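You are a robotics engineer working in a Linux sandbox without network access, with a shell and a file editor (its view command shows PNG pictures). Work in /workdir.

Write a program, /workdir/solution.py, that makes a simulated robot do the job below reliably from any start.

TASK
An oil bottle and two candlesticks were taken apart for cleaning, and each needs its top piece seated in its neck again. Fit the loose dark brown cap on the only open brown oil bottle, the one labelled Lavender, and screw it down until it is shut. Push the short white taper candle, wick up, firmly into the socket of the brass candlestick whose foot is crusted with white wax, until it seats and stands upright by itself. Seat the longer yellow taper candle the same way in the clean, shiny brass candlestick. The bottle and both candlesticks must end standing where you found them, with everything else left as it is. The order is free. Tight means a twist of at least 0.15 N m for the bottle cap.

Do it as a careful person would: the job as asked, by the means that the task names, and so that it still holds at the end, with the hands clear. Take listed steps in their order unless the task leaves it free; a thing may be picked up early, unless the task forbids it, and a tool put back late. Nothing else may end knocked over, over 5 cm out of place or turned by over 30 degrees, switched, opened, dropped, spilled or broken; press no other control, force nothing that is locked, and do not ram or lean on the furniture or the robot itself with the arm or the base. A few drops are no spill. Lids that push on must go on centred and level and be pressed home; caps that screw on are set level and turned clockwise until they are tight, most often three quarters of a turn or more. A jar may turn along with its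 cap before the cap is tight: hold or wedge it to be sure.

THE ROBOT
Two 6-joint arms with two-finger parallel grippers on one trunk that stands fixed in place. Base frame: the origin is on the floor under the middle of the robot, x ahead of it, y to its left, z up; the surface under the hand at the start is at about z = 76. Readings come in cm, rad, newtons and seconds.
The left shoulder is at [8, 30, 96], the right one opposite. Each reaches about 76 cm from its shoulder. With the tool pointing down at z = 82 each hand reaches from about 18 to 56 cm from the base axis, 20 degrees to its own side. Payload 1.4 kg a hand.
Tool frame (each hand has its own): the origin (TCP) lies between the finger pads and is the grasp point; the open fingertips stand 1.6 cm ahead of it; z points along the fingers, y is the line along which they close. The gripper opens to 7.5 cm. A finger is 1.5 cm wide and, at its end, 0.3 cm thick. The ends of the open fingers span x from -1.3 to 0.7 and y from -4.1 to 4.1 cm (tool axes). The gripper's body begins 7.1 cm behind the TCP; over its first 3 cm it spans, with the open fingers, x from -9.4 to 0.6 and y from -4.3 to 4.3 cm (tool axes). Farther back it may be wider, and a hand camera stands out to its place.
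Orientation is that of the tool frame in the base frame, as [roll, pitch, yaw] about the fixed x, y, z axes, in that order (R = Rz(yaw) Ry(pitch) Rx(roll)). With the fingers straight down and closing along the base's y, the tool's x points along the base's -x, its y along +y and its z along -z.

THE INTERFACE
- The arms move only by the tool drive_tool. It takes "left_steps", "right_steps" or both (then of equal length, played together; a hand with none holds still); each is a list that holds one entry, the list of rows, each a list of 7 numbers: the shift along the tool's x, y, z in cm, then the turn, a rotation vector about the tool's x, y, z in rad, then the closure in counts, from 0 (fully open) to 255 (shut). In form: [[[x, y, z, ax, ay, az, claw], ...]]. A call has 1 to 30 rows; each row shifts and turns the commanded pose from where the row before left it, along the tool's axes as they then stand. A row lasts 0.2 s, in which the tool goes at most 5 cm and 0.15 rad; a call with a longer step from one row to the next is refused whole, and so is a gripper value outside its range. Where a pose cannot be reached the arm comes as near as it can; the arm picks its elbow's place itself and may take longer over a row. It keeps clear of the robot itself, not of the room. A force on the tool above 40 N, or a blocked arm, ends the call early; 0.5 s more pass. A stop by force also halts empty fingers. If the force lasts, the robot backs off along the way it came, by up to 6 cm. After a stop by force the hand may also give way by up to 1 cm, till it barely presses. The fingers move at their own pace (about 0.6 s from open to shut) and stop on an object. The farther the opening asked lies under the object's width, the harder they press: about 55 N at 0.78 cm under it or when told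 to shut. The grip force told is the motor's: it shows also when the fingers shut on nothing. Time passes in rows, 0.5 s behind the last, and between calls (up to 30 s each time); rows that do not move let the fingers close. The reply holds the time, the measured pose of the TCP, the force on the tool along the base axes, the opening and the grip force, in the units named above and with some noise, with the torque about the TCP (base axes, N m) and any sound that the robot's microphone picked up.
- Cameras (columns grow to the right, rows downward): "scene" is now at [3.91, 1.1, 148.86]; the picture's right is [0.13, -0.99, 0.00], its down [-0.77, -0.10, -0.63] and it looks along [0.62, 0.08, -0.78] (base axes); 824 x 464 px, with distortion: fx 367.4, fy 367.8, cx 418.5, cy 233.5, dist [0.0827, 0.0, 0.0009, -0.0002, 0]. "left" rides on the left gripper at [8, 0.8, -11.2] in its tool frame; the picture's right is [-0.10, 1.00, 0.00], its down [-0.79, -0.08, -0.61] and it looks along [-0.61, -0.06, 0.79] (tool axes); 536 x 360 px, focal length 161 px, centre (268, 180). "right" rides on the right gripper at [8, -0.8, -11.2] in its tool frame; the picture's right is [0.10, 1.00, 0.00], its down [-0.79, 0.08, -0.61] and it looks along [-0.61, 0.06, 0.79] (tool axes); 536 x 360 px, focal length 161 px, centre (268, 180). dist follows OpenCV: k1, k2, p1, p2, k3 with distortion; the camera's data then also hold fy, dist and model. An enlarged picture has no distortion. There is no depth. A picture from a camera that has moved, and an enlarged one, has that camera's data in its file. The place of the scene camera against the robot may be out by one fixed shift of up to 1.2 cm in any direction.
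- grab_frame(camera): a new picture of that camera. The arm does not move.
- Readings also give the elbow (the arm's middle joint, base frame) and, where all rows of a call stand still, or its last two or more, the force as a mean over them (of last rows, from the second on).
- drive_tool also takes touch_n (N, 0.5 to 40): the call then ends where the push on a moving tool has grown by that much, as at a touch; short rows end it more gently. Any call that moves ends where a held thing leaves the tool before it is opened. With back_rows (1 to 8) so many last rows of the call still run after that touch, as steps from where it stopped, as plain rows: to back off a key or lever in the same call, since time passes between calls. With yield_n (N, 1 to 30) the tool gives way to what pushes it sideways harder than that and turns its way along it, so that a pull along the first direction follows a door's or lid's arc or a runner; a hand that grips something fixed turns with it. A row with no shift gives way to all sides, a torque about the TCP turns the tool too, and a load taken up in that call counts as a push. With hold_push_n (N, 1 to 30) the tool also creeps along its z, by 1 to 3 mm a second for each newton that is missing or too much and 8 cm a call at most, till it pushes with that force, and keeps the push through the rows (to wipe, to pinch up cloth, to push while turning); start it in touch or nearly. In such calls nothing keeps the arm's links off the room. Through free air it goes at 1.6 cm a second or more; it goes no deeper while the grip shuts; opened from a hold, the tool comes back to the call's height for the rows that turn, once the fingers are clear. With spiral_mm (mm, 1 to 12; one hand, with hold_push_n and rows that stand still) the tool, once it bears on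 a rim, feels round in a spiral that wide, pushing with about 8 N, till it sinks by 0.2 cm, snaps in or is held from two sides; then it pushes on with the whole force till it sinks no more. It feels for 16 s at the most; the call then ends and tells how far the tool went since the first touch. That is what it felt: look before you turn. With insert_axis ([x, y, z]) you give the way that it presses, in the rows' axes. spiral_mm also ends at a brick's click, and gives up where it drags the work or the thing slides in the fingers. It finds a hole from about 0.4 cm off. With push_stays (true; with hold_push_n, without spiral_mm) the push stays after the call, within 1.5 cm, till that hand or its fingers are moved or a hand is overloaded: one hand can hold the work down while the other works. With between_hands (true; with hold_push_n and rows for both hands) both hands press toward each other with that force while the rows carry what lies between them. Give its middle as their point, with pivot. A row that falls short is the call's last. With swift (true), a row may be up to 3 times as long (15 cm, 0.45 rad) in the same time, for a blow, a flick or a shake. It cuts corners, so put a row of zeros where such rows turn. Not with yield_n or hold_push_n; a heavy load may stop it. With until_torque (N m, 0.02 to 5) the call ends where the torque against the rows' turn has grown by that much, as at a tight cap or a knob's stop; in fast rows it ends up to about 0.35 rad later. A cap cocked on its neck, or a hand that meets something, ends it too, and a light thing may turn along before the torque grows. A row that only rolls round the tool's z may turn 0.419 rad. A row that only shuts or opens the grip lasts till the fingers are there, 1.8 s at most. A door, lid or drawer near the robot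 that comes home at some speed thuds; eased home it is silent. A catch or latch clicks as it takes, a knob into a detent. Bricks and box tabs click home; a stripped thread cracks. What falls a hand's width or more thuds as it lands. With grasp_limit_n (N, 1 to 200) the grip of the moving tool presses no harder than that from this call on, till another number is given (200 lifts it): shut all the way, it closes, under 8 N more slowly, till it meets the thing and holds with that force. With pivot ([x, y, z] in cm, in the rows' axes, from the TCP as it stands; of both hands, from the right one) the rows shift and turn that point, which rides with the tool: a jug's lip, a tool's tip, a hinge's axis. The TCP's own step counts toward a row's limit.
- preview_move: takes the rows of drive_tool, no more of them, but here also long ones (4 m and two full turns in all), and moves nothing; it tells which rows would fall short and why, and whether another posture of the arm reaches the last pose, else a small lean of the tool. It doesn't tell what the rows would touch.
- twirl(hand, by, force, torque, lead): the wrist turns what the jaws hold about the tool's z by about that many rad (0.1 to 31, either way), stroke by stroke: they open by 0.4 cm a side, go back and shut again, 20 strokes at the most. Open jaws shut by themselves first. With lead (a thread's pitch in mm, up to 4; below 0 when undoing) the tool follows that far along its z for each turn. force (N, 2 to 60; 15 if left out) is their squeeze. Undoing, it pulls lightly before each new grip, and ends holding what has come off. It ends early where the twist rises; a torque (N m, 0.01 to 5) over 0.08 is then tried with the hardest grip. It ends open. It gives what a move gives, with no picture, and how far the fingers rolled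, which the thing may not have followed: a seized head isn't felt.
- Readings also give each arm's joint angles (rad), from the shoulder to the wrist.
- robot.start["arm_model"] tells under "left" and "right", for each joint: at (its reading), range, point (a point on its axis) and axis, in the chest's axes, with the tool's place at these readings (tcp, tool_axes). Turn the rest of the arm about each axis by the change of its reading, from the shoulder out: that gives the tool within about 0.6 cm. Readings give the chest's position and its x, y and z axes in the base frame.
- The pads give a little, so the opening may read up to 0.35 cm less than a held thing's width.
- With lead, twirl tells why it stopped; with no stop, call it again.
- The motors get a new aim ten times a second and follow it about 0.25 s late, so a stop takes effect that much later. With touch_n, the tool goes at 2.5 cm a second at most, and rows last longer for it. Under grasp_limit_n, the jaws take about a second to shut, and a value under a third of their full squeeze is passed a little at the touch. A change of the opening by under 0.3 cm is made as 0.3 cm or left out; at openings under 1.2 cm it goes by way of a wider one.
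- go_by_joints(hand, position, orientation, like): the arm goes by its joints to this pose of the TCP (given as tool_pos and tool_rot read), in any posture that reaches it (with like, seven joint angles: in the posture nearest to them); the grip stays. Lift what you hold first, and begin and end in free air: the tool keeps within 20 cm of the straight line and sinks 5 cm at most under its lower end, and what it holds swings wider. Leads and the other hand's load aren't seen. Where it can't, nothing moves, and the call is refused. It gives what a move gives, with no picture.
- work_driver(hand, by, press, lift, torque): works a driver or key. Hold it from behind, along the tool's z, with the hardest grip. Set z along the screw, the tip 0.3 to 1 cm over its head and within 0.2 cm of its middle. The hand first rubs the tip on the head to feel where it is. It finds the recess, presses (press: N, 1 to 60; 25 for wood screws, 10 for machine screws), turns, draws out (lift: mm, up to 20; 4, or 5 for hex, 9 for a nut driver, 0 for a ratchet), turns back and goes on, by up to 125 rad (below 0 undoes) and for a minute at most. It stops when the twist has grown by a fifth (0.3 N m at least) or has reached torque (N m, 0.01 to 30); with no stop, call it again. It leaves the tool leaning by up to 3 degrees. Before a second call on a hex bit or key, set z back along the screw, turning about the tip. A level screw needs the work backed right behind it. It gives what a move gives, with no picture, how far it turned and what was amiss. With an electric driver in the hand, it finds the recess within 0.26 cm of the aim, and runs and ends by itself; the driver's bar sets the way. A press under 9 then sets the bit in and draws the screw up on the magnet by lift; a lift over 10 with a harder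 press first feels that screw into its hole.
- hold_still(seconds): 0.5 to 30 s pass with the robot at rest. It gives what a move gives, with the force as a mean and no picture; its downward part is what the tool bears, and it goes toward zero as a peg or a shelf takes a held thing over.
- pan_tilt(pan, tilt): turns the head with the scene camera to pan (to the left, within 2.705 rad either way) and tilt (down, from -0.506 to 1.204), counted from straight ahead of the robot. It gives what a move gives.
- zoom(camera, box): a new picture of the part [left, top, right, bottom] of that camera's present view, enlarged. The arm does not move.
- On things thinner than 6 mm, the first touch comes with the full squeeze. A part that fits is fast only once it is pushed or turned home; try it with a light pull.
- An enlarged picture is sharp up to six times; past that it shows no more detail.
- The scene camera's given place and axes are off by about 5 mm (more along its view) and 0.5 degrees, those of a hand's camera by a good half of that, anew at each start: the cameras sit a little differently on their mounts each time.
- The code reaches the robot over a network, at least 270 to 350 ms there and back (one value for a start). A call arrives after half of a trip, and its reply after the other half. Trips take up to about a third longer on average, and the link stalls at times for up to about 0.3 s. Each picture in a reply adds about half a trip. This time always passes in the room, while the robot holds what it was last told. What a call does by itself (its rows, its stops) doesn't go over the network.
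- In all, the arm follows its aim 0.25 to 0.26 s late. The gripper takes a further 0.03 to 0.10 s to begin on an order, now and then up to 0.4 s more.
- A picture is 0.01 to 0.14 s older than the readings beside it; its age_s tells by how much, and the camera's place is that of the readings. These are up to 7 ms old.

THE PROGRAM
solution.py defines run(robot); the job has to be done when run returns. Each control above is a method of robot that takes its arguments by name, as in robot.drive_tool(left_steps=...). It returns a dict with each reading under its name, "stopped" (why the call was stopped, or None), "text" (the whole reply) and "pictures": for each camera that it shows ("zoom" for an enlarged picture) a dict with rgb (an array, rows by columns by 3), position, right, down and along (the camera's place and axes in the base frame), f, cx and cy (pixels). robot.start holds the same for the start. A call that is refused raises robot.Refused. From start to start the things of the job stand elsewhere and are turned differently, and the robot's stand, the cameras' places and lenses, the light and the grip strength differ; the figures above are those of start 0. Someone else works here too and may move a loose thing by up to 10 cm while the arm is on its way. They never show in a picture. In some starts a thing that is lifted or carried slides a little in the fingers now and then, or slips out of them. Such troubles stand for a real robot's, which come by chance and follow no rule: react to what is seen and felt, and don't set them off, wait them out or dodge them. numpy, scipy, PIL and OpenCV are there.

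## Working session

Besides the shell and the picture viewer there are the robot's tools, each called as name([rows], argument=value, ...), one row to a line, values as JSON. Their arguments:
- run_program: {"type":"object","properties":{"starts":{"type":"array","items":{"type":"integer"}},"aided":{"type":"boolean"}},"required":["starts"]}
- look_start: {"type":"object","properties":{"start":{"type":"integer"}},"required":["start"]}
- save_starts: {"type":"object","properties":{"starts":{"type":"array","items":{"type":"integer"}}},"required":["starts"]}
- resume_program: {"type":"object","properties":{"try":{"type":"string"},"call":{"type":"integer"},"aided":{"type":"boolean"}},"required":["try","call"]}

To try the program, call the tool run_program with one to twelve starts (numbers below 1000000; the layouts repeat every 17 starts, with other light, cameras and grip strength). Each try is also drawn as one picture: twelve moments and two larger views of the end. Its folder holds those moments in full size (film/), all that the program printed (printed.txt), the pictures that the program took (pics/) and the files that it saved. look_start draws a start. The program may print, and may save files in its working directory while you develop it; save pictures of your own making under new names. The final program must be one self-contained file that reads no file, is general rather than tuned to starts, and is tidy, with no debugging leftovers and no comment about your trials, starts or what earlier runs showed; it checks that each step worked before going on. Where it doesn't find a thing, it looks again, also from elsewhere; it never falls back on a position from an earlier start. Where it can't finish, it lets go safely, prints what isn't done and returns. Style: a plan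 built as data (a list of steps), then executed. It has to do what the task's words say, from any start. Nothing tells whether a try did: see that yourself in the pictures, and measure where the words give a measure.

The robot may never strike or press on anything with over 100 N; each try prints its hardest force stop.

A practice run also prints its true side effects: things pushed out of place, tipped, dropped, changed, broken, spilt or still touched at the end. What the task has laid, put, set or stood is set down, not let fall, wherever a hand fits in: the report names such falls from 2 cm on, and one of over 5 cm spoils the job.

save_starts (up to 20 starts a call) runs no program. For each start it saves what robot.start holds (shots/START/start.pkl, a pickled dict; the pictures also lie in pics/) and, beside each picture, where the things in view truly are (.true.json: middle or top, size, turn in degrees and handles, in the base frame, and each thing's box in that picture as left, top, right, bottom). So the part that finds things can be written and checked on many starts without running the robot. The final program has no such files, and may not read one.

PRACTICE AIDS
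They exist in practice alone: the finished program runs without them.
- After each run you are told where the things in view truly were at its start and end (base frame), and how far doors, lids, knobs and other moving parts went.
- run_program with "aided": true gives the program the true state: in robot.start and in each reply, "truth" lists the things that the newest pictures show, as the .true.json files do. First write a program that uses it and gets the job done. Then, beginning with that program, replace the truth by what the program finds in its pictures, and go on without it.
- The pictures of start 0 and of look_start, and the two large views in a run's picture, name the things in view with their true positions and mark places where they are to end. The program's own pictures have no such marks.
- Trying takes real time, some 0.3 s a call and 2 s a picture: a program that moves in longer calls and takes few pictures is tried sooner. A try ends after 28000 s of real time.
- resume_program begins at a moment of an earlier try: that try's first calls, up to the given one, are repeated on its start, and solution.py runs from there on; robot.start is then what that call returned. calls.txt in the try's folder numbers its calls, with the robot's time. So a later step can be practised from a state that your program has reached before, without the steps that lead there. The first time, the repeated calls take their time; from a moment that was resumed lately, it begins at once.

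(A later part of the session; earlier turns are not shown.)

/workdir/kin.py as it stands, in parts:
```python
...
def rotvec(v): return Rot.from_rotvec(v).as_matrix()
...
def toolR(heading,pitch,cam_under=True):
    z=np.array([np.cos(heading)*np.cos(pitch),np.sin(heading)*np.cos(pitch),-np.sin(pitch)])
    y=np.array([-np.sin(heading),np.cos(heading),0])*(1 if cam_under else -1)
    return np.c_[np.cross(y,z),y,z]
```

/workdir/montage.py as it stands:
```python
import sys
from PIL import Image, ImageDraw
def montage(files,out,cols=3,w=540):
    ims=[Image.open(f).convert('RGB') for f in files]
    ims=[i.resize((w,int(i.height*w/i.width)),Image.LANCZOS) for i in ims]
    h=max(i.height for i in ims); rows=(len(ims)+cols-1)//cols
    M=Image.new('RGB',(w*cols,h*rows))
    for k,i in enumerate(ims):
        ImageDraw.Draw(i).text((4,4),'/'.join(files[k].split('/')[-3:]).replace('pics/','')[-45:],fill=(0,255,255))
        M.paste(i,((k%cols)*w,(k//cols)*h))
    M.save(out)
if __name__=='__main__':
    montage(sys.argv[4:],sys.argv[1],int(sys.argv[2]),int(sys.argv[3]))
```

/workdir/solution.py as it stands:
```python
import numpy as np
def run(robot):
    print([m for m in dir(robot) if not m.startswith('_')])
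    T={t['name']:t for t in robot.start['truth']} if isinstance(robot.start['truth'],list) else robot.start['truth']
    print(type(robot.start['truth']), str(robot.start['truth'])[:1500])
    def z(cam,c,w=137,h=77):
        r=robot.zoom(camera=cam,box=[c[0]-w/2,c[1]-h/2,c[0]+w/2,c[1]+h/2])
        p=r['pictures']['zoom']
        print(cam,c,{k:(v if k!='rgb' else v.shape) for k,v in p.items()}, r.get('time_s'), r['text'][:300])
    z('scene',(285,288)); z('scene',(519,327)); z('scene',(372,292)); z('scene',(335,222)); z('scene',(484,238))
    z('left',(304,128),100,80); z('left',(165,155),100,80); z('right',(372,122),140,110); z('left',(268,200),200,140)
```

```bash
cd /workdir; cat > camerr.py <<'EOF'
import json,numpy as np,itertools,sys
from kin import *
from scipy.optimize import least_squares
np.set_printoptions(precision=2,suppress=True,linewidth=170)
def corners(t):
    s=np.array(t['size']);c=np.array(t['centre'])
    if t['tilt']>45: R=np.array([[0,0,1],[1,0,0],[0,1,0.]])
    else: R=rotvec([0,0,np.radians(t['yaw'])])
    return np.array([c+R@(s*np.array(k)/2) for k in itertools.product((-1,1),repeat=3)])
def proj(cam,P,x):
    R=rotvec(x[3:])@np.c_[cam['right'],cam['down'],cam['along']]
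    q=(P-np.array(cam['position'])-x[:3])@R; u=q[:,:2]/q[:,2:]
    if 'dist' in cam: u=u*(1+cam['dist'][0]*(u**2).sum(1,keepdims=True))
    return u*cam['f']+[cam['cx'],cam['cy']]
for c in ['scene','left','right']:
  for s in range(0,17):
    cam=json.load(open(f'shots/{s}/pics/000_{c}.json'));T=json.load(open(f'shots/{s}/pics/000_{c}.true.json'))['things']
    T=[t for t in T if 'box' in t and 'size' in t and 'centre' in t]
    W,H=(824,464) if c=='scene' else (536,360)
    def res(x):
        r=[]
        for t in T:
            u=proj(cam,corners(t),x);b=np.r_[u.min(0),u.max(0)];B=np.array(t['box'])
            ok=(B>1)&(B<np.array([W,H,W,H])-2)
            r+=list((b-B)[ok])
        return np.r_[r,x[:3]*.3]
    o=least_squares(res,np.zeros(6),loss='soft_l1')
    R=np.c_[cam['right'],cam['down'],cam['along']]
    tcp=np.array(cam['position'])+np.array([8,0,-11.2]); dt=o.x[:3]+(rotvec(o.x[3:])-np.eye(3))@np.array([8,0,-11.2])
    if c!='scene' or s<6: print(c,s,len(T),'dpos',o.x[:3],'drot',np.degrees(o.x[3:]),'dtcp',dt,'res %.2f'%np.median(abs(o.fun)))
EOF
python3 camerr.py
```

```text
scene 0 7 dpos [-2.53  2.03  1.17] drot [-2.02 -0.49 -0.44] dtcp [-2.44  1.57  1.25] res 1.64
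scene 1 6 dpos [-3.77  0.28  1.52] drot [-0.46 -0.44  0.05] dtcp [-3.69  0.2   1.59] res 0.91
scene 2 7 dpos [-1.71  1.97  1.53] drot [-1.97 -0.64 -1.08] dtcp [-1.6   1.44  1.63] res 2.01
scene 3 7 dpos [0.38 0.42 2.08] drot [0.17 1.72 0.32] dtcp [0.04 0.5  1.85] res 1.14
scene 4 8 dpos [0.43 0.6  1.83] drot [-0.27  0.65 -0.29] dtcp [0.3  0.51 1.74] res 0.82
scene 5 7 dpos [-2.6   0.82  2.15] drot [-0.02  0.3  -0.83] dtcp [-2.66  0.7   2.11] res 1.31
left 0 7 dpos [-2.56  0.55 -0.49] drot [ 0.35 -4.97 -2.72] dtcp [-1.63  0.22  0.25] res 3.53
left 1 6 dpos [-5.72 -1.45 -3.14] drot [  3.12 -12.69   1.45] dtcp [-3.46 -0.67 -1.09] res 1.64
left 2 7 dpos [-1.27 -0.59 -1.07] drot [ 2.83 -4.59 -0.4 ] dtcp [-0.4  -0.11 -0.38] res 1.74
left 3 6 dpos [-2.12 -1.19  0.84] drot [ 3.38 -5.36  2.51] dtcp [-1.13 -0.18  1.67] res 2.66
left 4 7 dpos [-0.75  0.1   1.26] drot [-0.72 -1.53  2.42] dtcp [-0.46  0.31  1.47] res 2.04
left 5 6 dpos [-1.92 -0.5   1.19] drot [ 0.5  -1.31  1.24] dtcp [-1.67 -0.22  1.37] res 1.35
left 6 6 dpos [-2.44 -1.07  0.86] drot [ 1.97 -3.65  1.13] dtcp [-1.75 -0.52  1.4 ] res 1.81
left 7 5 dpos [-5.48 -0.9  -2.04] drot [  2.61 -10.32  -0.66] dtcp [-3.61 -0.52 -0.42] res 2.53
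left 8 7 dpos [-3.59 -1.36  1.53] drot [ 3.09 -6.64 -0.44] dtcp [-2.35 -0.84  2.54] res 2.98
left 9 6 dpos [-5.04 -2.9   0.66] drot [ 6.89 -9.75  2.42] dtcp [-3.3  -1.27  2.27] res 2.27
left 10 6 dpos [-1.42 -0.48 -0.85] drot [-0.05 -3.97  1.91] dtcp [-0.67 -0.21 -0.27] res 2.83
left 11 7 dpos [-1.26 -0.28 -0.38] drot [ 1.81 -3.25 -1.88] dtcp [-0.64 -0.21  0.1 ] res 1.36
left 12 6 dpos [-5.03 -1.11 -3.21] drot [  5.64 -13.31  -0.67] dtcp [-2.66 -0.22 -1.02] res 3.10
left 13 7 dpos [-1.    0.78  0.29] drot [ 0.17 -1.13 -2.32] dtcp [-0.78  0.48  0.45] res 2.38
left 14 7 dpos [-0.6  -0.25 -0.34] drot [ 1.49 -1.4  -1.84] dtcp [-0.33 -0.22 -0.14] res 1.60
left 15 5 dpos [-1.39 -0.68  0.37] drot [ 2.11 -2.4   0.45] dtcp [-0.93 -0.21  0.72] res 1.39
left 16 6 dpos [-6.2  -0.61 -3.81] drot [  3.47 -18.87  -1.77] dtcp [-3.01 -0.32 -0.6 ] res 2.73
right 0 4 dpos [-5.94  0.63  1.88] drot [-4.95 -7.54 -2.16] dtcp [-4.57 -0.62  3.08] res 3.10
right 1 7 dpos [-1.97  0.44  0.14] drot [-2.26 -4.87 -0.2 ] dtcp [-1.05 -0.01  0.86] res 1.33
right 2 7 dpos [-2.27  0.01  0.14] drot [-2.34 -5.64  3.43] dtcp [-1.21  0.08  0.97] res 1.78
right 3 6 dpos [-2.7   0.28  0.14] drot [-0.45 -5.69  0.38] dtcp [-1.63  0.25  0.98] res 2.95
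right 4 6 dpos [-1.06 -0.39  1.72] drot [-1.43 -0.28 -1.46] dtcp [-1.01 -0.87  1.76] res 1.83
right 5 6 dpos [-1.94  1.3   0.41] drot [-0.79 -4.07 -3.68] dtcp [-1.19  0.61  1.01] res 1.25
right 6 8 dpos [-2.36  0.52  0.34] drot [-2.99 -3.48  3.77] dtcp [-1.7   0.5   0.84] res 1.93
right 7 6 dpos [-0.85  0.3   1.14] drot [ 0.69  1.6  -3.46] dtcp [-1.18 -0.04  0.92] res 1.20
right 8 6 dpos [-1.87  0.73  1.72] drot [-4.91 -3.24  0.87] dtcp [-1.24 -0.08  2.23] res 2.22
right 9 7 dpos [-1.88  0.94  1.12] drot [-1.41 -2.51 -2.3 ] dtcp [-1.41  0.33  1.49] res 2.53
right 10 6 dpos [-1.23  0.24  1.16] drot [ 0.11 -1.31 -0.84] dtcp [-0.97  0.14  1.35] res 1.25
right 11 8 dpos [-2.74  0.86  0.22] drot [-1.81 -3.49  1.22] dtcp [-2.07  0.69  0.73] res 2.09
right 12 6 dpos [-2.38 -0.08  0.6 ] drot [-3.27 -3.81  2.26] dtcp [-1.64 -0.38  1.17] res 1.49
right 13 5 dpos [-3.72  2.23  3.13] drot [-6.71 -4.85 -2.82] dtcp [-2.84  0.55  3.94] res 1.55
right 14 6 dpos [-1.02  1.09  0.54] drot [-1.24 -2.06 -1.43] dtcp [-0.63  0.65  0.84] res 1.68
right 15 8 dpos [-5.95  1.16 -0.72] drot [ -4.02 -14.6    0.36] dtcp [-3.38  0.52  1.68] res 3.64
right 16 5 dpos [-4.54  0.48  0.53] drot [-2.62 -5.39 -1.87] dtcp [-3.54 -0.29  1.35] res 2.00
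```

```bash
cd /workdir; cat > lib0.py <<'EOF'
np.set_printoptions(precision=2,suppress=True,linewidth=170)
import cv2, pickle
from scipy.spatial.transform import Slerp
class Arm:
    def __init__(s,robot,side):
        s.r=robot;s.side=side;s.read(robot.start);s.cp=s.p.copy();s.cR=s.R.copy();s.claw=0
    def read(s,o):
        s.o=o;s.p=np.array(o[s.side+'_tool_pos']);s.R=Rot.from_euler('xyz',o[s.side+'_tool_rot']).as_matrix()
        s.F=np.array(o[s.side+'_force']);s.T=np.array(o[s.side+'_torque']);s.w=o[s.side+'_gripper_width'];s.q=np.array(o[s.side+'_joint angles']);s.ff=o[s.side+'_finger_force']
    def rows(s,p,R,v=3.,w=.13,n=None):
        rv=Rot.from_matrix(s.cR.T@R).as_rotvec()
        n=n or max(1,int(np.ceil(max(np.linalg.norm(p-s.cp)/v,np.linalg.norm(rv)/w))))
        out=[];Rk=s.cR;d=(p-s.cp)/n
        for k in range(n):
            out.append([*(Rk.T@d),*(rv/n),s.claw]);Rk=Rk@rotvec(rv/n)
        return [[float(x) for x in r] for r in out]
    def go(s,p=None,R=None,claw=None,v=3.,w=.13,tag='',n=None,still=0,**kw):
        p=s.cp if p is None else np.array(p,float);R=s.cR if R is None else R
        if claw is not None:s.claw=claw
        rows=s.rows(p,R,v,w,n)+[[0,0,0,0,0,0,s.claw]]*still
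        for i in range(0,len(rows),30):
            o=s.r.drive_tool(**{s.side+'_steps':[rows[i:i+30]]},**kw);s.read(o)
            if o['stopped']:break
        s.cp=p.copy();s.cR=R.copy()
        s.log(tag);return o
    def log(s,tag=''):
        print(tag,s.side[0],'t%.1f'%s.o['time_s'],'p',s.p,'err',s.p-s.cp,'rerr',np.degrees(Rot.from_matrix(s.R@s.cR.T).as_rotvec()),'F',s.F,'T',s.T,'w',s.w,s.ff,s.o['stopped'] or '')
def project(cam,P):
    q=(np.asarray(P,float)-cam['position'])@np.c_[cam['right'],cam['down'],cam['along']];u=q[...,:2]/q[...,2:]
    if 'dist' in cam:u=u*(1+cam['dist'][0]*(u**2).sum(-1,keepdims=True))
    return u*cam['f']+[cam['cx'],cam['cy']]
def handcam(A):
    s=1 if A.side=='left' else -1
    return dict(position=A.p+A.R@[8,.8*s,-11.2],right=A.R@[-.097*s,.9953,0],down=A.R@[-.787,-.0765*s,-.612],along=A.R@[-.609,-.0595*s,.791],f=161.1,cx=268,cy=180)
def zoom(robot,name,cam,P,half):
    u=project(cam,P);H,W=(464,824) if name=='scene' else (360,536)
    h=half*cam['f']/((np.array(P)-cam['position'])@cam['along']);h=min(h,H/2);w=h*W/H
    u=np.clip(u,[w,h],[W-w,H-h])
    return robot.zoom(camera=name,box=[float(x) for x in (u[0]-w,u[1]-h,u[0]+w,u[1]+h)])['pictures']['zoom']
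def truth(o): return {t['name']:t for t in o['truth']}
rad=np.radians
EOF
cat > e.py <<'EOF'
def run(robot):
    L=Arm(robot,'left');R=Arm(robot,'right')
    for k in range(3): o=R.go(tag='zero')
    print(o['text'],o['pictures'].keys())
    R.go([40,-30,98],tag='up');R.go(tag='zero');R.go(tag='zero')
    R.go([50,-15,100],toolR(rad(20),rad(30)),tag='tilt');R.go(tag='zero')
    for ax in range(3):
        for d in (.1,.1,.2,.3,.3,-.1,-.1,-.2,-.3,-.3):
            R.go(R.cp+np.eye(3)[ax]*d,tag='d%d %.1f'%(ax,d))
    L.go([40,25,102],toolR(rad(-30),rad(60)))
    R.go([52,-3,100],toolR(rad(20),rad(0)))
    o=robot.pan_tilt(pan=0.,tilt=.9);print(o['text'],o['pictures'].keys())
    sc=robot.grab_frame(camera='scene')['pictures']['scene']
    zoom(robot,'scene',sc,R.p-R.R[:,2]*8-R.R[:,0]*2,12)
    L.go([42,15,100],toolR(rad(-60),rad(0)))
    zoom(robot,'left',handcam(L),R.p-R.R[:,2]*8-R.R[:,0]*2,13)
    L.go([40,28,102],toolR(rad(0),rad(60)))
    R.go([48,-5,95],toolR(rad(90),rad(90)))
    zoom(robot,'scene',sc,R.p-R.R[:,2]*8-R.R[:,0]*2,12)
    R.go([48,-5,95],toolR(rad(0),rad(90)),claw=255,still=3)
    zoom(robot,'scene',sc,R.p-R.R[:,2]*8-R.R[:,0]*2,12)
    zoom(robot,'right',handcam(R),R.p,4)
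    R.go([48,-5,95],toolR(rad(-40),rad(90)),claw=180,still=3)
    zoom(robot,'scene',sc,R.p-R.R[:,2]*8-R.R[:,0]*2,12)
    zoom(robot,'right',handcam(R),R.p,4)
EOF
cat kin.py lib0.py e.py > solution.py
```

```text
(no output)
```

run_program(starts=[0])

```text
start 0: the program ran to its end; ended at 68 s after 54 calls; force stops 0; side effects: none; picture: runs/003_start0/film.png
truly, at the start (base frame, cm): lavender oil bottle middle [42.3, 12.9, 80.0], turned 140.0 degrees; white taper candle middle [40.7, 35.0, 77.0], turned -90.0 degrees; waxy candlestick socket top [56.0, 27.0, 89.6], turned -89.0 degrees; yellow taper candle middle [38.5, -16.0, 77.0], turned -90.0 degrees; brass candlestick socket top [56.0, -8.0, 89.6], turned -97.0 degrees; bottle cap middle [39.0, 18.0, 77.1], turned -90.0 degrees; waxy candlestick middle [56.0, 27.0, 83.9], turned -90.0 degrees; trust card middle [62.0, -32.6, 76.9], its own corners [[54.8, -27.9, 76.8], [55.0, -37.5, 76.8], [69.2, -37.3, 76.9], [69.0, -27.6, 76.9]], 100% lying open; moss card middle [62.0, -32.5, 76.8], its own corners [[54.8, -27.8, 76.8], [55.0, -37.5, 76.8], [69.2, -37.2, 76.8], [69.0, -27.5, 76.8]], 100% lying open; frost card middle [62.0, -32.5, 76.3], its own corners [[54.8, -27.7, 76.2], [55.0, -37.4, 76.2], [69.2, -37.2, 76.2], [69.0, -27.5, 76.2]], 100% lying open; brass candlestick middle [56.0, -8.0, 83.9], turned -90.0 degrees; marbled listen card middle [62.5, -46.5, 76.1], its own corners [[54.9, -42.4, 76.0], [55.9, -52.1, 76.0], [70.1, -50.6, 76.0], [69.1, -40.9, 76.0]], 100% lying open; shelter card middle [61.4, 51.1, 76.2], its own corners [[54.0, 55.5, 76.1], [54.6, 45.8, 76.1], [68.8, 46.7, 76.1], [68.2, 56.4, 76.1]], 100% lying open; purple stone middle [62.5,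 51.0, 77.0], turned 145.0 degrees; marbled begin card middle [61.4, 5.9, 76.1], its own corners [[55.5, 12.1, 76.0], [53.4, 2.6, 76.0], [67.3, -0.4, 76.0], [69.3, 9.1, 76.1]], 100% lying open; marbled breathe card middle [64.4, 7.3, 76.0], its own corners [[56.7, 11.1, 76.0], [58.1, 1.5, 76.0], [72.1, 3.5, 76.0], [70.7, 13.1, 76.0]], 100% lying open
truly, at the end (base frame, cm): lavender oil bottle middle [42.3, 12.9, 80.0], turned 140.0 degrees; white taper candle middle [40.7, 35.0, 77.0], turned -90.0 degrees; waxy candlestick socket top [56.0, 27.0, 89.6], turned -89.0 degrees; yellow taper candle middle [38.5, -16.0, 77.0], turned -90.0 degrees; brass candlestick socket top [56.0, -8.0, 89.6], turned -97.0 degrees; brass candlestick middle [56.0, -8.0, 83.9], turned -90.0 degrees; marbled begin card middle [61.4, 5.9, 76.1], its own corners [[55.5, 12.1, 76.0], [53.4, 2.6, 76.0], [67.3, -0.4, 76.0], [69.3, 9.1, 76.1]], 100% lying open; marbled breathe card middle [64.4, 7.3, 76.0], its own corners [[56.7, 11.1, 76.0], [58.1, 1.5, 76.0], [72.1, 3.5, 76.0], [70.7, 13.1, 76.0]], 100% lying open; bottle cap middle [39.0, 18.0, 77.1], turned -90.0 degrees; waxy candlestick middle [56.0, 27.0, 83.9], turned -90.0 degrees; quartz crystal middle [80.6, -0.8, 77.5], turned -90.0 degrees; hand bell middle [81.6, -4.3, 78.8], turned -90.0 degrees; trust card middle [62.0, -32.6, 76.9], its own corners [[54.8, -27.9, 76.8], [55.0, -37.5, 76.8], [69.2, -37.3, 76.9], [69.0, -27.6, 76.9]], 100% lying open; frost card middle [62.0, -32.5, 76.3], its own corners [[54.8, -27.7, 76.2], [55.0, -37.4, 76.2], [69.2, -37.2, 76.2], [69.0, -27.5, 76.2]], 100% lying open; orange tealight middle [80.0, 7.1, 76.6], turned -90.0 degrees; hive card middle [74.6, 18.1, 76.8], its own corners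 [[66.4, 20.7, 77.1], [69.2, 11.5, 76.3], [82.8, 15.6, 76.4], [80.0, 24.8, 77.1]], 100% lying open
truly, parts that move: lighter trigger slides from 0 (shut) to 9 (open) mm: -0 at the start, -0 to -0 on the way, -0 at the end
1] w 7.5 0.1 
d2 0.3 r t38.6 p [ 49.97 -14.87 100.2 ] err [-0.03  0.13 -0.8 ] rerr [-0.02  0.61 -0.39] F [-0.2  0.4 -2.5] T [ 0.02 -0.05 -0.05] w 7.5 0.0 
d2 -0.1 r t39.6 p [ 49.98 -14.88 100.23] err [-0.02  0.12 -0.67] rerr [ 0.04  0.63 -0.29] F [ 0.9  0.3 -1. ] T [ 0.01 -0.02  0.01] w 7.5 0.1 
d2 -0.1 r t40.7 p [ 49.97 -14.84 100.22] err [-0.03  0.16 -0.58] rerr [-0.02  0.61 -0.39] F [ 1.4  0.3 -1.9] T [ 0.05 -0.04 -0.02] w 7.5 0.1 
d2 -0.2 r t41.8 p [ 49.98 -14.88 100.22] err [-0.02  0.12 -0.38] rerr [ 0.04  0.63 -0.29] F [2.3 0.2 0.2] T [ 0.    0.02 -0.06] w 7.5 0.1 
d2 -0.3 r t42.9 p [ 50.02 -14.84 100.19] err [ 0.02  0.16 -0.11] rerr [ 0.13  0.36 -0.23] F [2.5 1.4 1.2] T [-0.02  0.09 -0.01] w 7.5 0.0 
d2 -0.3 r t44.1 p [ 50.03 -14.89 100.03] err [0.03 0.11 0.03] rerr [ 0.19  0.2  -0.29] F [1.3 1.1 0.7] T [0.01 0.08 0.  ] w 7.5 0.0 
 l t46.1 p [ 40.04  25.15 101.84] err [ 0.04  0.15 -0.16] rerr [0.31 0.39 0.73] F [2.3 0.6 1.6] T [0.04 0.07 0.12] w 7.5 0.0 
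 r t48.0 p [ 51.98  -3.06 100.27] err [-0.02 -0.06  0.27] rerr [0.1  0.03 0.05] F [-1.1 -1.   3.7] T [-0.1   0.13  0.03] w 7.5 0.1 
time_s: 49.5
left_tool_pos: [40.03, 25.15, 101.83]
left_tool_rot: [3.14, 0.515, 2.63]
left_force: [3.0, 1.0, 0.9]
left_torque: [-0.06, 0.05, 0.08]
left_gripper_width: 7.5
left_finger_force: 0.1
left_joint angles: [0.091, -0.005, 0.0, 1.71, 0.958, 1.37, -0.372]
left_elbow: [7.9, 29.8, 122.39]
right_tool_pos: [51.98, -3.05, 100.28]
right_tool_rot: [1.267, 1.569, 1.616]
right_force: [-1.3, -1.2, 1.5]
right_torque: [-0.01, 0.06, 0.04]
right_gripper_width: 7.5
right_finger_force: 0.0
right_joint angles: [0.611, 0.325, 0.0, 2.19, -0.946, 1.831, 0.002]
right_elbow: [14.5, -24.01, 120.99]
chest position: [0.01, 0.01, 96.01]
chest axes: [[1.0, 0.0, 0.0], [0.0, 1.0, 0.0], [0.0, 0.0, 1.0]]
head pan, tilt: [0.0, 0.899] dict_keys([])
 l t53.6 p [ 42.16  15.14 100.28] err [0.16 0.14 0.28] rerr [ 0.15 -0.66  0.24] F [-1.5  0.9  3.2] T [0.03 0.05 0.01] w 7.5 0.1 
 l t57.6 p [ 39.81  27.99 101.97] err [-0.19 -0.01 -0.03] rerr [-0.28 -0.08 -0.14] F [-4.5  0.9 -3.6] T [ 0.02 -0.07 -0.08] w 7.5 0.0 
 r t61.3 p [49.61 -4.02 96.59] err [1.61 0.98 1.59] rerr [ 12.53 -10.    -6.43] F [-10.2  -6.6  -5.3] T [ 0.32 -0.39 -0.02] w 7.5 0.1 
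 r t63.8 p [49.9  -3.68 95.28] err [1.9  1.32 0.28] rerr [  2.41 -16.98  76.67] F [4.9 2.1 0.4] T [ 0.34 -0.42  0.03] w 0.0 42.4 
 r t66.3 p [50.35 -3.14 96.13] err [2.35 1.86 1.13] rerr [ -4.31 -21.57 109.76] F [-7.3 -3.6 -4.2] T [ 0.47 -0.74  0.06] w 2.2 0.0
```

```bash
cd /workdir; grep -v '^[a-z]*_' runs/003_start0/printed.txt | head -42 | cut -c1-150; python3 montage.py view/m.png 3 620 runs/003_start0/pics/*zoom*.png; ls runs/003_start0/pics | grep png | tr '\n' ' '
```

```text
zero r t1.0 p [ 39.79 -30.02  88.43] err [ 0.   -0.01  0.  ] rerr [0. 0. 0.] F [-0.2  0.3  1. ] T [ 0.    0.01 -0.02] w 7.5 0.0 
zero r t2.1 p [ 39.79 -30.02  88.43] err [ 0.   -0.01  0.  ] rerr [0. 0. 0.] F [-0.1 -0.1 -0.4] T [0.01 0.   0.02] w 7.5 0.1 
zero r t3.3 p [ 39.79 -30.02  88.43] err [ 0.   -0.01  0.  ] rerr [0. 0. 0.] F [-0.4 -0.5 -0.1] T [-0.03  0.   -0.01] w 7.5 0.0 
right joints allow a turn about the tool's z of: [2.094, -2.094]
chest position: [0.01, 0.01, 96.01]
chest axes: [[1.0, 0.0, 0.0], [0.0, 1.0, 0.0], [0.0, 0.0, 1.0]]
head pan, tilt: [0.129, 0.892] dict_keys([])
up r t5.0 p [ 39.93 -30.07  97.6 ] err [-0.07 -0.07 -0.4 ] rerr [-0.06  0.63 -0.13] F [-5.3  0.  -2.9] T [ 0.   -0.06 -0.06] w 7.5 0.0 
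zero r t6.1 p [ 39.98 -29.97  97.62] err [-0.02  0.03 -0.38] rerr [-0.06  0.57  0.  ] F [-0.5  0.5 -2. ] T [ 0.02  0.   -0.02] w 7.5 0.1 
zero r t7.3 p [ 39.98 -29.97  97.63] err [-0.02  0.03 -0.37] rerr [-0.06  0.57  0.  ] F [-0.2  0.1 -1.3] T [-0.02 -0.01 -0.01] w 7.5 0.1 
tilt r t9.9 p [ 50.13 -14.95  99.75] err [ 0.13  0.05 -0.25] rerr [ 0.27  0.41 -0.33] F [5.4 0.4 0.5] T [0.   0.09 0.05] w 7.5 0.0 
zero r t11.0 p [ 50.12 -14.93  99.74] err [ 0.12  0.07 -0.26] rerr [ 0.23  0.52 -0.21] F [4.  0.5 0.7] T [-0.02  0.06  0.04] w 7.5 0.1 
d0 0.1 r t12.1 p [ 50.13 -14.95  99.72] err [ 0.03  0.05 -0.28] rerr [ 0.23  0.52 -0.21] F [ 1.  -0.2  0.5] T [0.04 0.07 0.02] w 7.5 0.1 
d0 0.1 r t13.2 p [ 50.14 -14.97  99.71] err [-0.06  0.03 -0.29] rerr [ 0.23  0.52 -0.21] F [-1.  -1.3 -0.1] T [0.03 0.06 0.  ] w 7.5 0.1 
d0 0.2 r t14.3 p [ 50.15 -14.99  99.71] err [-0.25  0.01 -0.29] rerr [ 0.26  0.53 -0.28] F [-1.8  0.6 -0.9] T [0.01 0.06 0.  ] w 7.5 0.1 
d0 0.3 r t15.4 p [ 50.28 -15.01  99.73] err [-0.42 -0.01 -0.27] rerr [ 0.27  0.41 -0.33] F [-4.2 -1.3 -1.8] T [ 0.02  0.05 -0.02] w 7.5 0.1 
d0 0.3 r t16.5 p [ 50.61 -14.97  99.78] err [-0.39  0.03 -0.22] rerr [ 0.28  0.29 -0.38] F [-4.1 -1.4 -1.3] T [ 0.03  0.05 -0.03] w 7.5 0.0 
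d0 -0.1 r t17.6 p [ 50.61 -14.97  99.79] err [-0.29  0.03 -0.21] rerr [ 0.28  0.29 -0.38] F [-2.9 -0.8  0. ] T [ 0.04  0.03 -0.02] w 7.5 0.0 
d0 -0.1 r t18.6 p [ 50.61 -14.96  99.81] err [-0.19  0.04 -0.19] rerr [ 0.28  0.29 -0.26] F [-2.6 -1.2 -0.8] T [ 0.    0.01 -0.03] w 7.5 0.1 
d0 -0.2 r t19.8 p [ 50.59 -14.93  99.83] err [-0.01  0.07 -0.17] rerr [ 0.28  0.29 -0.26] F [1.2 1.  0.4] T [-0.04  0.03 -0.01] w 7.5 0.0 
d0 -0.3 r t20.8 p [ 50.39 -14.91  99.62] err [ 0.09  0.09 -0.38] rerr [ 0.16  0.55 -0.2 ] F [ 1.2  0.1 -0.9] T [ 0.02  0.   -0.01] w 7.5 0.1 
d0 -0.3 r t22.0 p [ 50.15 -14.93  99.78] err [ 0.15  0.07 -0.22] rerr [ 0.24  0.4  -0.15] F [ 3.8  0.8 -0.3] T [-0.01  0.03  0.02] w 7.5 0.1 
d1 0.1 r t23.1 p [ 50.14 -14.89  99.77] err [ 0.14  0.01 -0.23] rerr [ 0.19  0.38 -0.19] F [ 2.1 -0.1 -0.2] T [0.04 0.05 0.07] w 7.5 0.1 
d1 0.1 r t24.2 p [ 50.13 -14.87  99.78] err [ 0.13 -0.07 -0.22] rerr [ 0.19  0.38 -0.19] F [2.7 0.8 0.1] T [0.02 0.02 0.04] w 7.5 0.1 
d1 0.2 r t25.3 p [ 50.05 -14.68  99.77] err [ 0.05 -0.08 -0.23] rerr [ 0.08  0.34 -0.04] F [3.  0.1 0. ] T [-0.01  0.04  0.03] w 7.5 0.0 
d1 0.3 r t26.4 p [ 49.98 -14.44  99.76] err [-0.02 -0.14 -0.24] rerr [-0.06  0.3  -0.12] F [ 1.  -0.9  0.1] T [-0.04  0.05  0.07] w 7.5 0.1 
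d1 0.3 r t27.5 p [ 49.88 -14.2   99.76] err [-0.12 -0.2  -0.24] rerr [-0.06  0.3  -0.06] F [-0.9 -0.3 -0.5] T [0.01 0.05 0.09] w 7.5 0.1 
d1 -0.1 r t28.6 p [ 49.88 -14.21  99.77] err [-0.12 -0.11 -0.23] rerr [-0.06  0.3  -0.06] F [2.1 0.6 0.6] T [-0.01  0.06  0.05] w 7.5 0.0 
d1 -0.1 r t29.7 p [ 49.9  -14.24  99.77] err [-0.1  -0.04 -0.23] rerr [-0.06  0.3  -0.06] F [ 0.6 -0.4 -0.2] T [0.   0.02 0.03] w 7.5 0.0 
d1 -0.2 r t30.8 p [ 49.98 -14.4   99.77] err [-0.02 -0.   -0.23] rerr [-0.06  0.3  -0.23] F [0.1 0.8 0.9] T [-0.02 -0.01  0.  ] w 7.5 0.0 
d1 -0.3 r t31.9 p [ 50.04 -14.6   99.79] err [ 0.04  0.1  -0.21] rerr [ 0.02  0.32 -0.26] F [2.2 2.  0.2] T [ 0.    0.02 -0.02] w 7.5 0.0 
d1 -0.3 r t33.0 p [ 50.1  -14.87  99.77] err [ 0.1   0.13 -0.23] rerr [ 0.08  0.34 -0.39] F [4.3 2.4 1.2] T [-0.05  0.07 -0.07] w 7.5 0.0 
d2 0.1 r t34.2 p [ 50.09 -14.87  99.76] err [ 0.09  0.13 -0.34] rerr [ 0.08  0.34 -0.39] F [ 3.2  0.9 -0.1] T [-0.04  0.03 -0.06] w 7.5 0.1 
d2 0.1 r t35.3 p [ 50.09 -14.87  99.77] err [ 0.09  0.13 -0.43] rerr [ 0.08  0.34 -0.39] F [ 2.4  1.1 -0.5] T [ 0.01 -0.01 -0.06] w 7.5 0.0 
d2 0.2 r t36.4 p [ 50.05 -14.89  99.78] err [ 0.05  0.11 -0.62] rerr [ 0.04  0.45 -0.39] F [ 1.3  1.  -1.9] T [ 0.02 -0.09 -0.05] w 7.5 0.0 
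d2 0.3 r t37.5 p [ 49.89 -14.86  99.93] err [-0.11  0.14 -0.77] rerr [-0.02  0.61 -0.39] F [-3.9 -1.8 -1.9] T [ 0.03 -0.06  0.01] w 7.5 0.1 
d2 0.3 r t38.6 p [ 49.97 -14.87 100.2 ] err [-0.03  0.13 -0.8 ] rerr [-0.02  0.61 -0.39] F [-0.2  0.4 -2.5] T [ 0.02 -0.05 -0.05] w 7.5 0.0 
d2 -0.1 r t39.6 p [ 49.98 -14.88 100.23] err [-0.02  0.12 -0.67] rerr [ 0.04  0.63 -0.29] F [ 0.9  0.3 -1. ] T [ 0.01 -0.02  0.01] w 7.5 0.1 
d2 -0.1 r t40.7 p [ 49.97 -14.84 100.22] err [-0.03  0.16 -0.58] rerr [-0.02  0.61 -0.39] F [ 1.4  0.3 -1.9] T [ 0.05 -0.04 -0.02] w 7.5 0.1 
d2 -0.2 r t41.8 p [ 49.98 -14.88 100.22] err [-0.02  0.12 -0.38] rerr [ 0.04  0.63 -0.29] F [2.3 0.2 0.2] T [ 0.    0.02 -0.06] w 7.5 0.1 
d2 -0.3 r t42.9 p [ 50.02 -14.84 100.19] err [ 0.02  0.16 -0.11] rerr [ 0.13  0.36 -0.23] F [2.5 1.4 1.2] T [-0.02  0.09 -0.01] w 7.5 0.0 
d2 -0.3 r t44.1 p [ 50.03 -14.89 100.03] err [0.03 0.11 0.03] rerr [ 0.19  0.2  -0.29] F [1.3 1.1 0.7] T [0.01 0.08 0.  ] w 7.5 0.0 
000_left.png 000_right.png 000_scene.png 050_scene.png 051_zoom.png 053_zoom.png 057_zoom.png 060_zoom.png 061_zoom.png 063_zoom.png 064_zoom.png 
```

View /workdir/view/m.png

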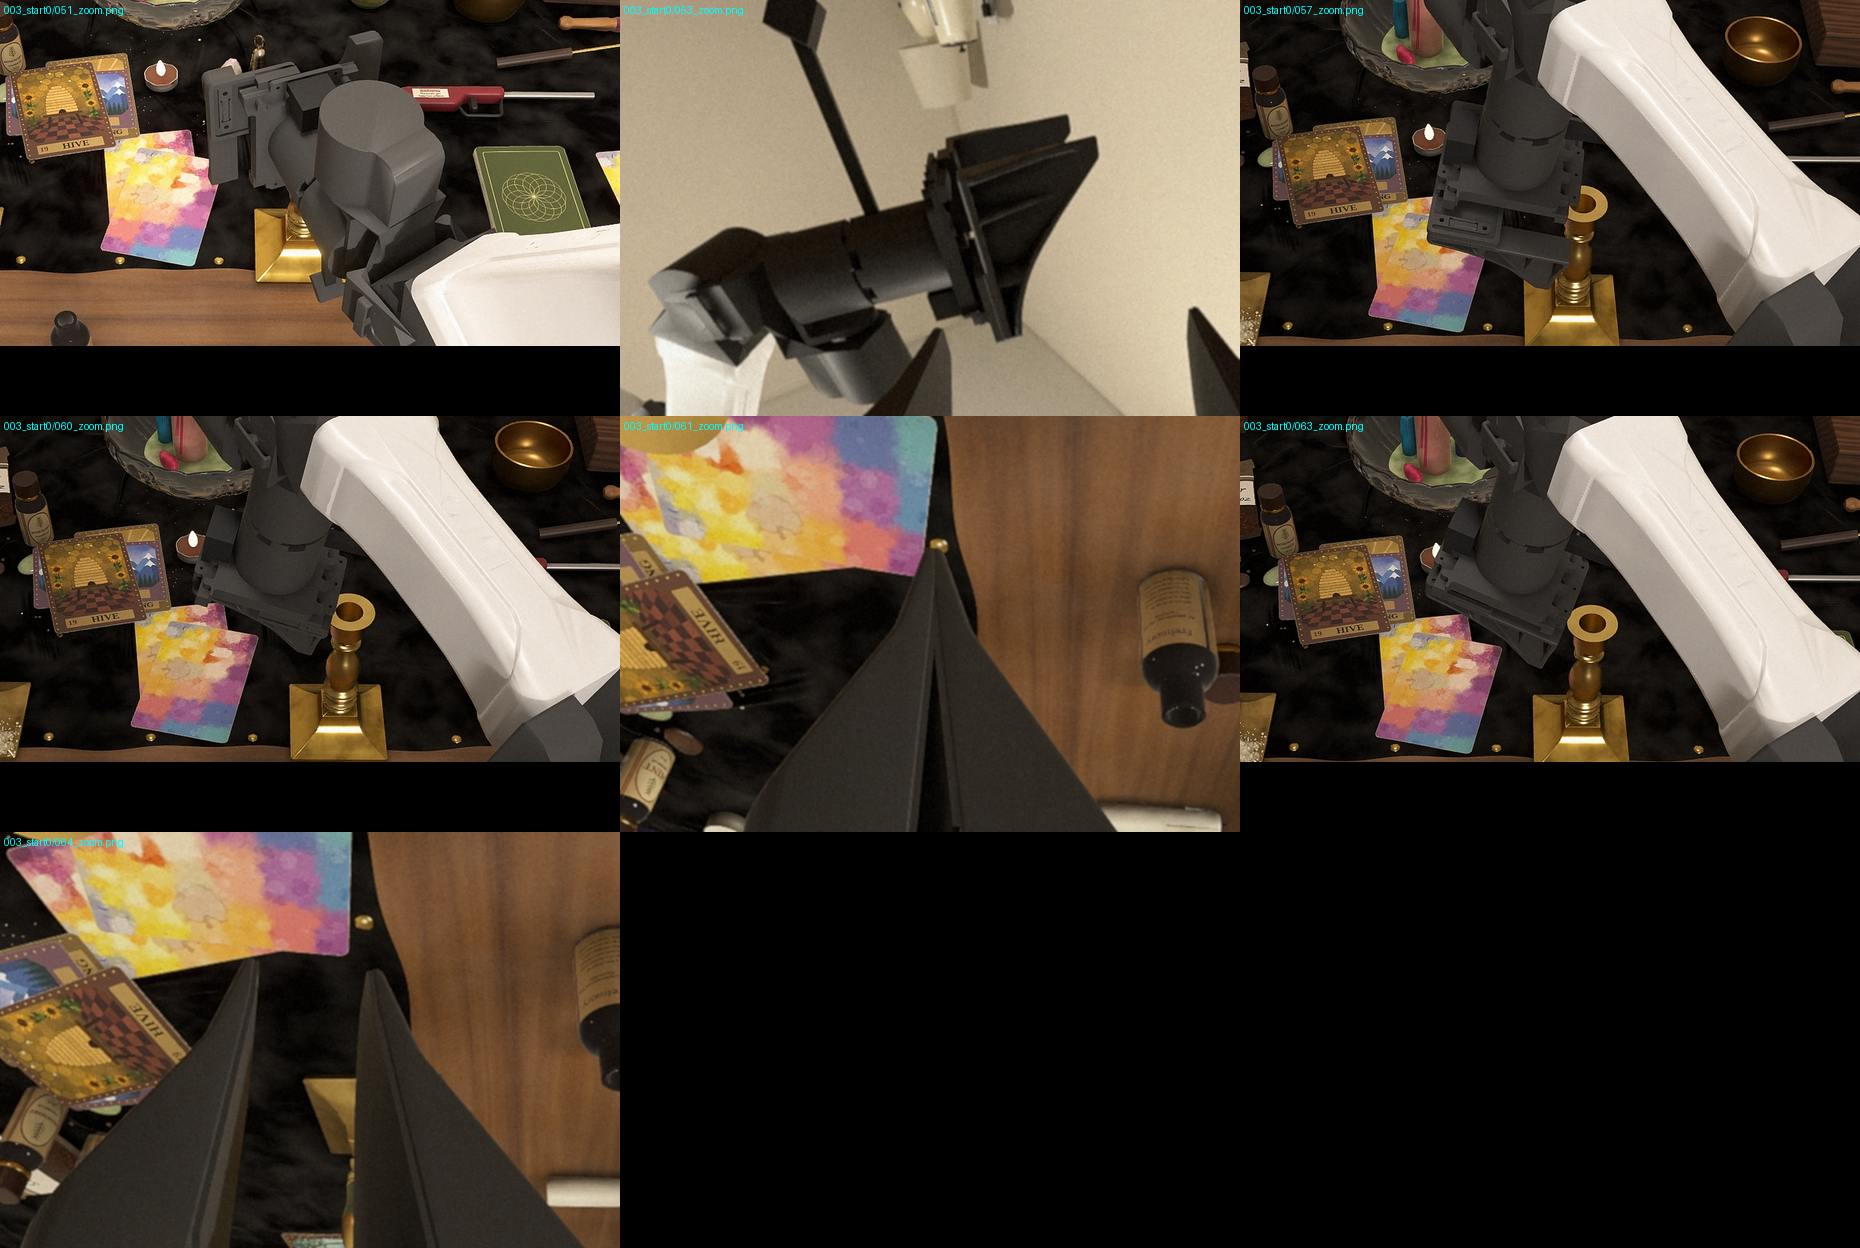

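```bash
cd /workdir
cat >> lib0.py <<'EOF'
def show(robot,names,cam='scene'):
    o=robot.grab_frame(camera=cam);T=truth(o)
    print('   ',[(n[:8],T[n]['centre'],T[n]['yaw'],T[n]['tilt']) for n in names if n in T]);return T
def tt(o,names):
    T=truth(o);print('   ',[(n[:8],T[n]['centre'],T[n]['yaw'],T[n]['tilt']) for n in names if n in T]);return T
def settle(A,p,R=None,n=3,tol=.06):
    p=np.array(p,float);R=A.cR if R is None else R
    c=p.copy();cR=R
    for k in range(n):
        rows=A.rows(c+[-.4,.4,1.],cR);A.cp=c+[-.4,.4,1.];A.cR=cR
        rows+=A.rows(c,cR,n=3);A.cp=c.copy()
        o=A.r.drive_tool(**{A.side+'_steps':[rows]});A.read(o)
        e=p-A.p;print('   settle',e,np.degrees(Rot.from_matrix(R@A.R.T).as_rotvec()))
        if np.linalg.norm(e)<tol:break
        c=c+e
    return o
CAP,BOT='bottle cap','lavender oil bottle'
EOF
cat > e.py <<'EOF'
def run(robot):
    L=Arm(robot,'left');R=Arm(robot,'right');T=truth(robot.start);sc=robot.start['pictures']['scene']
    c=np.array(T[CAP]['centre']);b=np.array(T[BOT]['centre'])
    G=toolR(rad(50),rad(90))
    L.go([*c[:2],88],G,claw=70)
    settle(L,[*c[:2],82])
    zoom(robot,'left',handcam(L),L.p+[0,0,-2],6)
    settle(L,[*c[:2],78.4])
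    zoom(robot,'left',handcam(L),L.p,3)
    o=L.go(claw=255,grasp_limit_n=25,tag='grip');tt(o,[CAP,BOT])
    zoom(robot,'left',handcam(L),L.p,3)
    o=L.go([*c[:2],88],tag='lift');tt(o,[CAP,BOT])
    o=L.go([*b[:2],88],tag='over');tt(o,[CAP,BOT])
    p=np.array([*b[:2],87.])
    for k in range(3):
        o=settle(L,p);T=show(robot,[CAP,BOT],'left')
        e=np.array(T[BOT]['centre'])-T[CAP]['centre'];e[2]+=5.7
        if abs(e[:2]).max()<.05:break
        p=L.p+e
    zoom(robot,'left',handcam(L),L.p+[0,0,-3],5)
    zoom(robot,'scene',sc,L.p+[0,0,-3],6)
    for k in range(7):
        o=L.go(L.cp+[0,0,-.4],v=.15,tag='down');tt(o,[CAP,BOT])
    zoom(robot,'left',handcam(L),L.p+[0,0,-3],5)
    zoom(robot,'scene',sc,L.p+[0,0,-3],6)
EOF
cat kin.py lib0.py e.py > solution.py
```

```text
(no output)
```

run_program(starts=[0], aided=true)

```text
start 0: the program ran to its end; ended at 51 s after 36 calls; force stops 0; side effects: lavender oil/cap is still touched; picture: runs/004_start0/film.png
truly, at the start (base frame, cm): lavender oil bottle middle [42.3, 12.9, 80.0], turned 140.0 degrees; white taper candle middle [40.7, 35.0, 77.0], turned -90.0 degrees; waxy candlestick socket top [56.0, 27.0, 89.6], turned -89.0 degrees; yellow taper candle middle [38.5, -16.0, 77.0], turned -90.0 degrees; brass candlestick socket top [56.0, -8.0, 89.6], turned -97.0 degrees; bottle cap middle [39.0, 18.0, 77.1], turned -90.0 degrees; waxy candlestick middle [56.0, 27.0, 83.9], turned -90.0 degrees; trust card middle [62.0, -32.6, 76.9], its own corners [[54.8, -27.9, 76.8], [55.0, -37.5, 76.8], [69.2, -37.3, 76.9], [69.0, -27.6, 76.9]], 100% lying open; moss card middle [62.0, -32.5, 76.8], its own corners [[54.8, -27.8, 76.8], [55.0, -37.5, 76.8], [69.2, -37.2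, 76.8], [69.0, -27.5, 76.8]], 100% lying open; frost card middle [62.0, -32.5, 76.3], its own corners [[54.8, -27.7, 76.2], [55.0, -37.4, 76.2], [69.2, -37.2, 76.2], [69.0, -27.5, 76.2]], 100% lying open; brass candlestick middle [56.0, -8.0, 83.9], turned -90.0 degrees; marbled listen card middle [62.5, -46.5, 76.1], its own corners [[54.9, -42.4, 76.0], [55.9, -52.1, 76.0], [70.1, -50.6, 76.0], [69.1, -40.9, 76.0]], 100% lying open; shelter card middle [61.4, 51.1, 76.2], its own corners [[54.0, 55.5, 76.1], [54.6, 45.8, 76.1], [68.8, 46.7, 76.1], [68.2, 56.4, 76.1]], 100% lying open; purple stone middle [62.5, 51.0, 77.0], turned 145.0 degrees; marbled begin card middle [61.4, 5.9, 76.1], its own corners [[55.5, 12.1, 76.0], [53.4, 2.6, 76.0], [67.3, -0.4, 76.0], [69.3, 9.1, 76.1]], 100% lying open; marbled breathe card middle [64.4, 7.3, 76.0], its own corners [[56.7, 11.1, 76.0], [58.1, 1.5, 76.0], [72.1, 3.5, 76.0], [70.7, 13.1, 76.0]], 100% lying open
truly, at the end (base frame, cm): lavender oil bottle middle [42.3, 12.9, 80.0], turned 141.0 degrees; white taper candle middle [40.7, 35.0, 77.0], turned -90.0 degrees; waxy candlestick socket top [56.0, 27.0, 89.6], turned -89.0 degrees; yellow taper candle middle [38.5, -16.0, 77.0], turned -90.0 degrees; brass candlestick socket top [56.0, -8.0, 89.6], turned -97.0 degrees; bottle cap middle [42.7, 12.6, 85.1], turned -90.0 degrees; waxy candlestick middle [56.0, 27.0, 83.9], turned -90.0 degrees; marbled begin card middle [61.4, 5.9, 76.1], its own corners [[55.5, 12.1, 76.0], [53.4, 2.6, 76.0], [67.3, -0.4, 76.0], [69.3, 9.1, 76.1]], 100% lying open; marbled breathe card middle [64.4, 7.3, 76.0], its own corners [[56.7, 11.1, 76.0], [58.1, 1.5, 76.0], [72.1, 3.5, 76.0], [70.7, 13.1, 76.0]], 100% lying open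; trust card middle [62.0, -32.6, 76.9], its own corners [[54.8, -27.9, 76.8], [55.0, -37.5, 76.8], [69.2, -37.3, 76.9], [69.0, -27.6, 76.9]], 100% lying open; moss card middle [62.0, -32.5, 76.8], its own corners [[54.8, -27.8, 76.8], [55.0, -37.5, 76.8], [69.2, -37.2, 76.8], [69.0, -27.5, 76.8]], 100% lying open; ember card middle [61.9, -32.5, 76.5], its own corners [[54.8, -27.7, 76.4], [54.9, -37.4, 76.4], [69.1, -37.2, 76.5], [69.0, -27.5, 76.4]], 100% lying open; brass candlestick middle [56.0, -8.0, 83.9], turned -90.0 degrees; marbled listen card middle [62.5, -46.5, 76.1], its own corners [[54.9, -42.4, 76.0], [55.9, -52.1, 76.0], [70.1, -50.6, 76.0], [69.1, -40.9, 76.0]], 100% lying open; hive card middle [74.6, 18.1, 76.8], its own corners [[66.4, 20.7, 77.1], [69.2, 11.5, 76.3], [82.8, 15.6, 76.4], [80.0, 24.8, 77.1]], 100% lying open; summit card middle [75.9, 17.3, 76.6], its own corners [[69.9, 23.5, 77.2], [72.3, 9.5, 76.1], [81.9, 11.2, 76.1], [79.4, 25.2, 77.1]], 100% lying open
truly, parts that move: lighter trigger slides from 0 (shut) to 9 (open) mm: -0 at the start, -0 to -0 on the way, -0 at the end
] err [-0.05  0.1   0.23] rerr [-0.26 -0.58 -0.18] F [-6.1  1.9 -0.3] T [-0.02 -0.05 -0.01] w 2.6 20.9 
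    [('bottle c', [42.1, 12.9, 87.0], -90.0, 1), ('lavender', [42.3, 12.9, 80.0], 140.0, 0)]
   settle [-0.06 -0.05 -0.48] [0.26 0.58 0.18]
   settle [ 0.06 -0.06 -0.02] [0.23 0.45 0.18]
   settle [ 0.16 -0.05  0.16] [0.21 0.25 0.23]
    [('bottle c', [42.0, 12.9, 85.6], -90.0, 0), ('lavender', [42.3, 12.9, 80.0], 140.0, 0)]
   settle [ 0.21  0.02 -0.35] [0.06 0.07 0.12]
   settle [ 0.07  0.01 -0.01] [ 0.03 -0.14  0.12]
   settle [0.04 0.   0.01] [-0.06 -0.07  0.12]
    [('bottle c', [42.2, 12.8, 85.7], -90.0, 0), ('lavender', [42.3, 12.9, 80.0], 140.0, 0)]
   settle [ 0.29  0.09 -0.19] [-0.12 -0.32  0.12]
   settle [ 0.01  0.06 -0.23] [-0.02 -0.03  0.  ]
   settle [-0.13  0.04 -0.09] [0.04 0.23 0.  ]
    [('bottle c', [42.4, 12.8, 85.8], -90.0, 0), ('lavender', [42.3, 12.9, 80.0], 140.0, 0)]
down l t40.3 p [42.82 12.88 86.82] err [ 0.02 -0.32  0.71] rerr [-0.21 -0.61 -0.01] F [-0.8  0.1  1.8] T [-0.01  0.04  0.02] w 2.6 21.1 
    [('bottle c', [42.6, 12.7, 85.6], -90.0, 0), ('lavender', [42.3, 12.9, 80.0], 140.0, 0)]
down l t41.9 p [42.86 12.88 86.37] err [ 0.06 -0.32  0.66] rerr [-0.21 -0.61 -0.01] F [ 1.4 -0.7  3. ] T [0.09 0.08 0.  ] w 2.6 20.6 
    [('bottle c', [42.6, 12.7, 85.1], -90.0, 0), ('lavender', [42.3, 12.9, 80.0], 140.0, 0)]
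down l t43.4 p [42.89 12.93 86.36] err [ 0.09 -0.27  1.05] rerr [-0.21 -0.61 -0.01] F [ 3.8 -2.   3.5] T [0.1  0.06 0.05] w 2.6 21.5 
    [('bottle c', [42.6, 12.7, 85.1], -90.0, 0), ('lavender', [42.3, 12.9, 80.0], 140.0, 0)]
down l t44.9 p [42.87 12.87 86.33] err [ 0.07 -0.33  1.42] rerr [-0.25 -0.66 -0.01] F [3.3 0.  5.4] T [ 0.12  0.07 -0.01] w 2.6 21.2 
    [('bottle c', [42.6, 12.7, 85.1], -90.0, 1), ('lavender', [42.3, 12.9, 80.0], 140.0, 0)]
down l t46.4 p [42.88 12.84 86.32] err [ 0.08 -0.36  1.81] rerr [-0.25 -0.66 -0.01] F [ 2.6 -0.4  7.4] T [0.17 0.09 0.01] w 2.6 21.0 
    [('bottle c', [42.6, 12.7, 85.1], -90.0, 1), ('lavender', [42.3, 12.9, 80.0], 140.0, 0)]
down l t47.9 p [42.84 12.78 86.29] err [ 0.04 -0.42  2.18] rerr [-0.57 -0.68 -0.06] F [ 4.3 -1.3  9.8] T [0.18 0.11 0.02] w 2.6 21.0 
    [('bottle c', [42.7, 12.6, 85.1], -90.0, 1), ('lavender', [42.3, 12.9, 80.0], 140.0, 0)]
down l t49.5 p [42.85 12.76 86.26] err [ 0.05 -0.44  2.55] rerr [-0.74 -0.7  -0.  ] F [ 4.6 -0.6 11.4] T [0.22 0.14 0.04] w 2.6 21.2 
    [('bottle c', [42.7, 12.6, 85.1], -90.0, 1), ('lavender', [42.3, 12.9, 80.0], 140.0, 0)]
```

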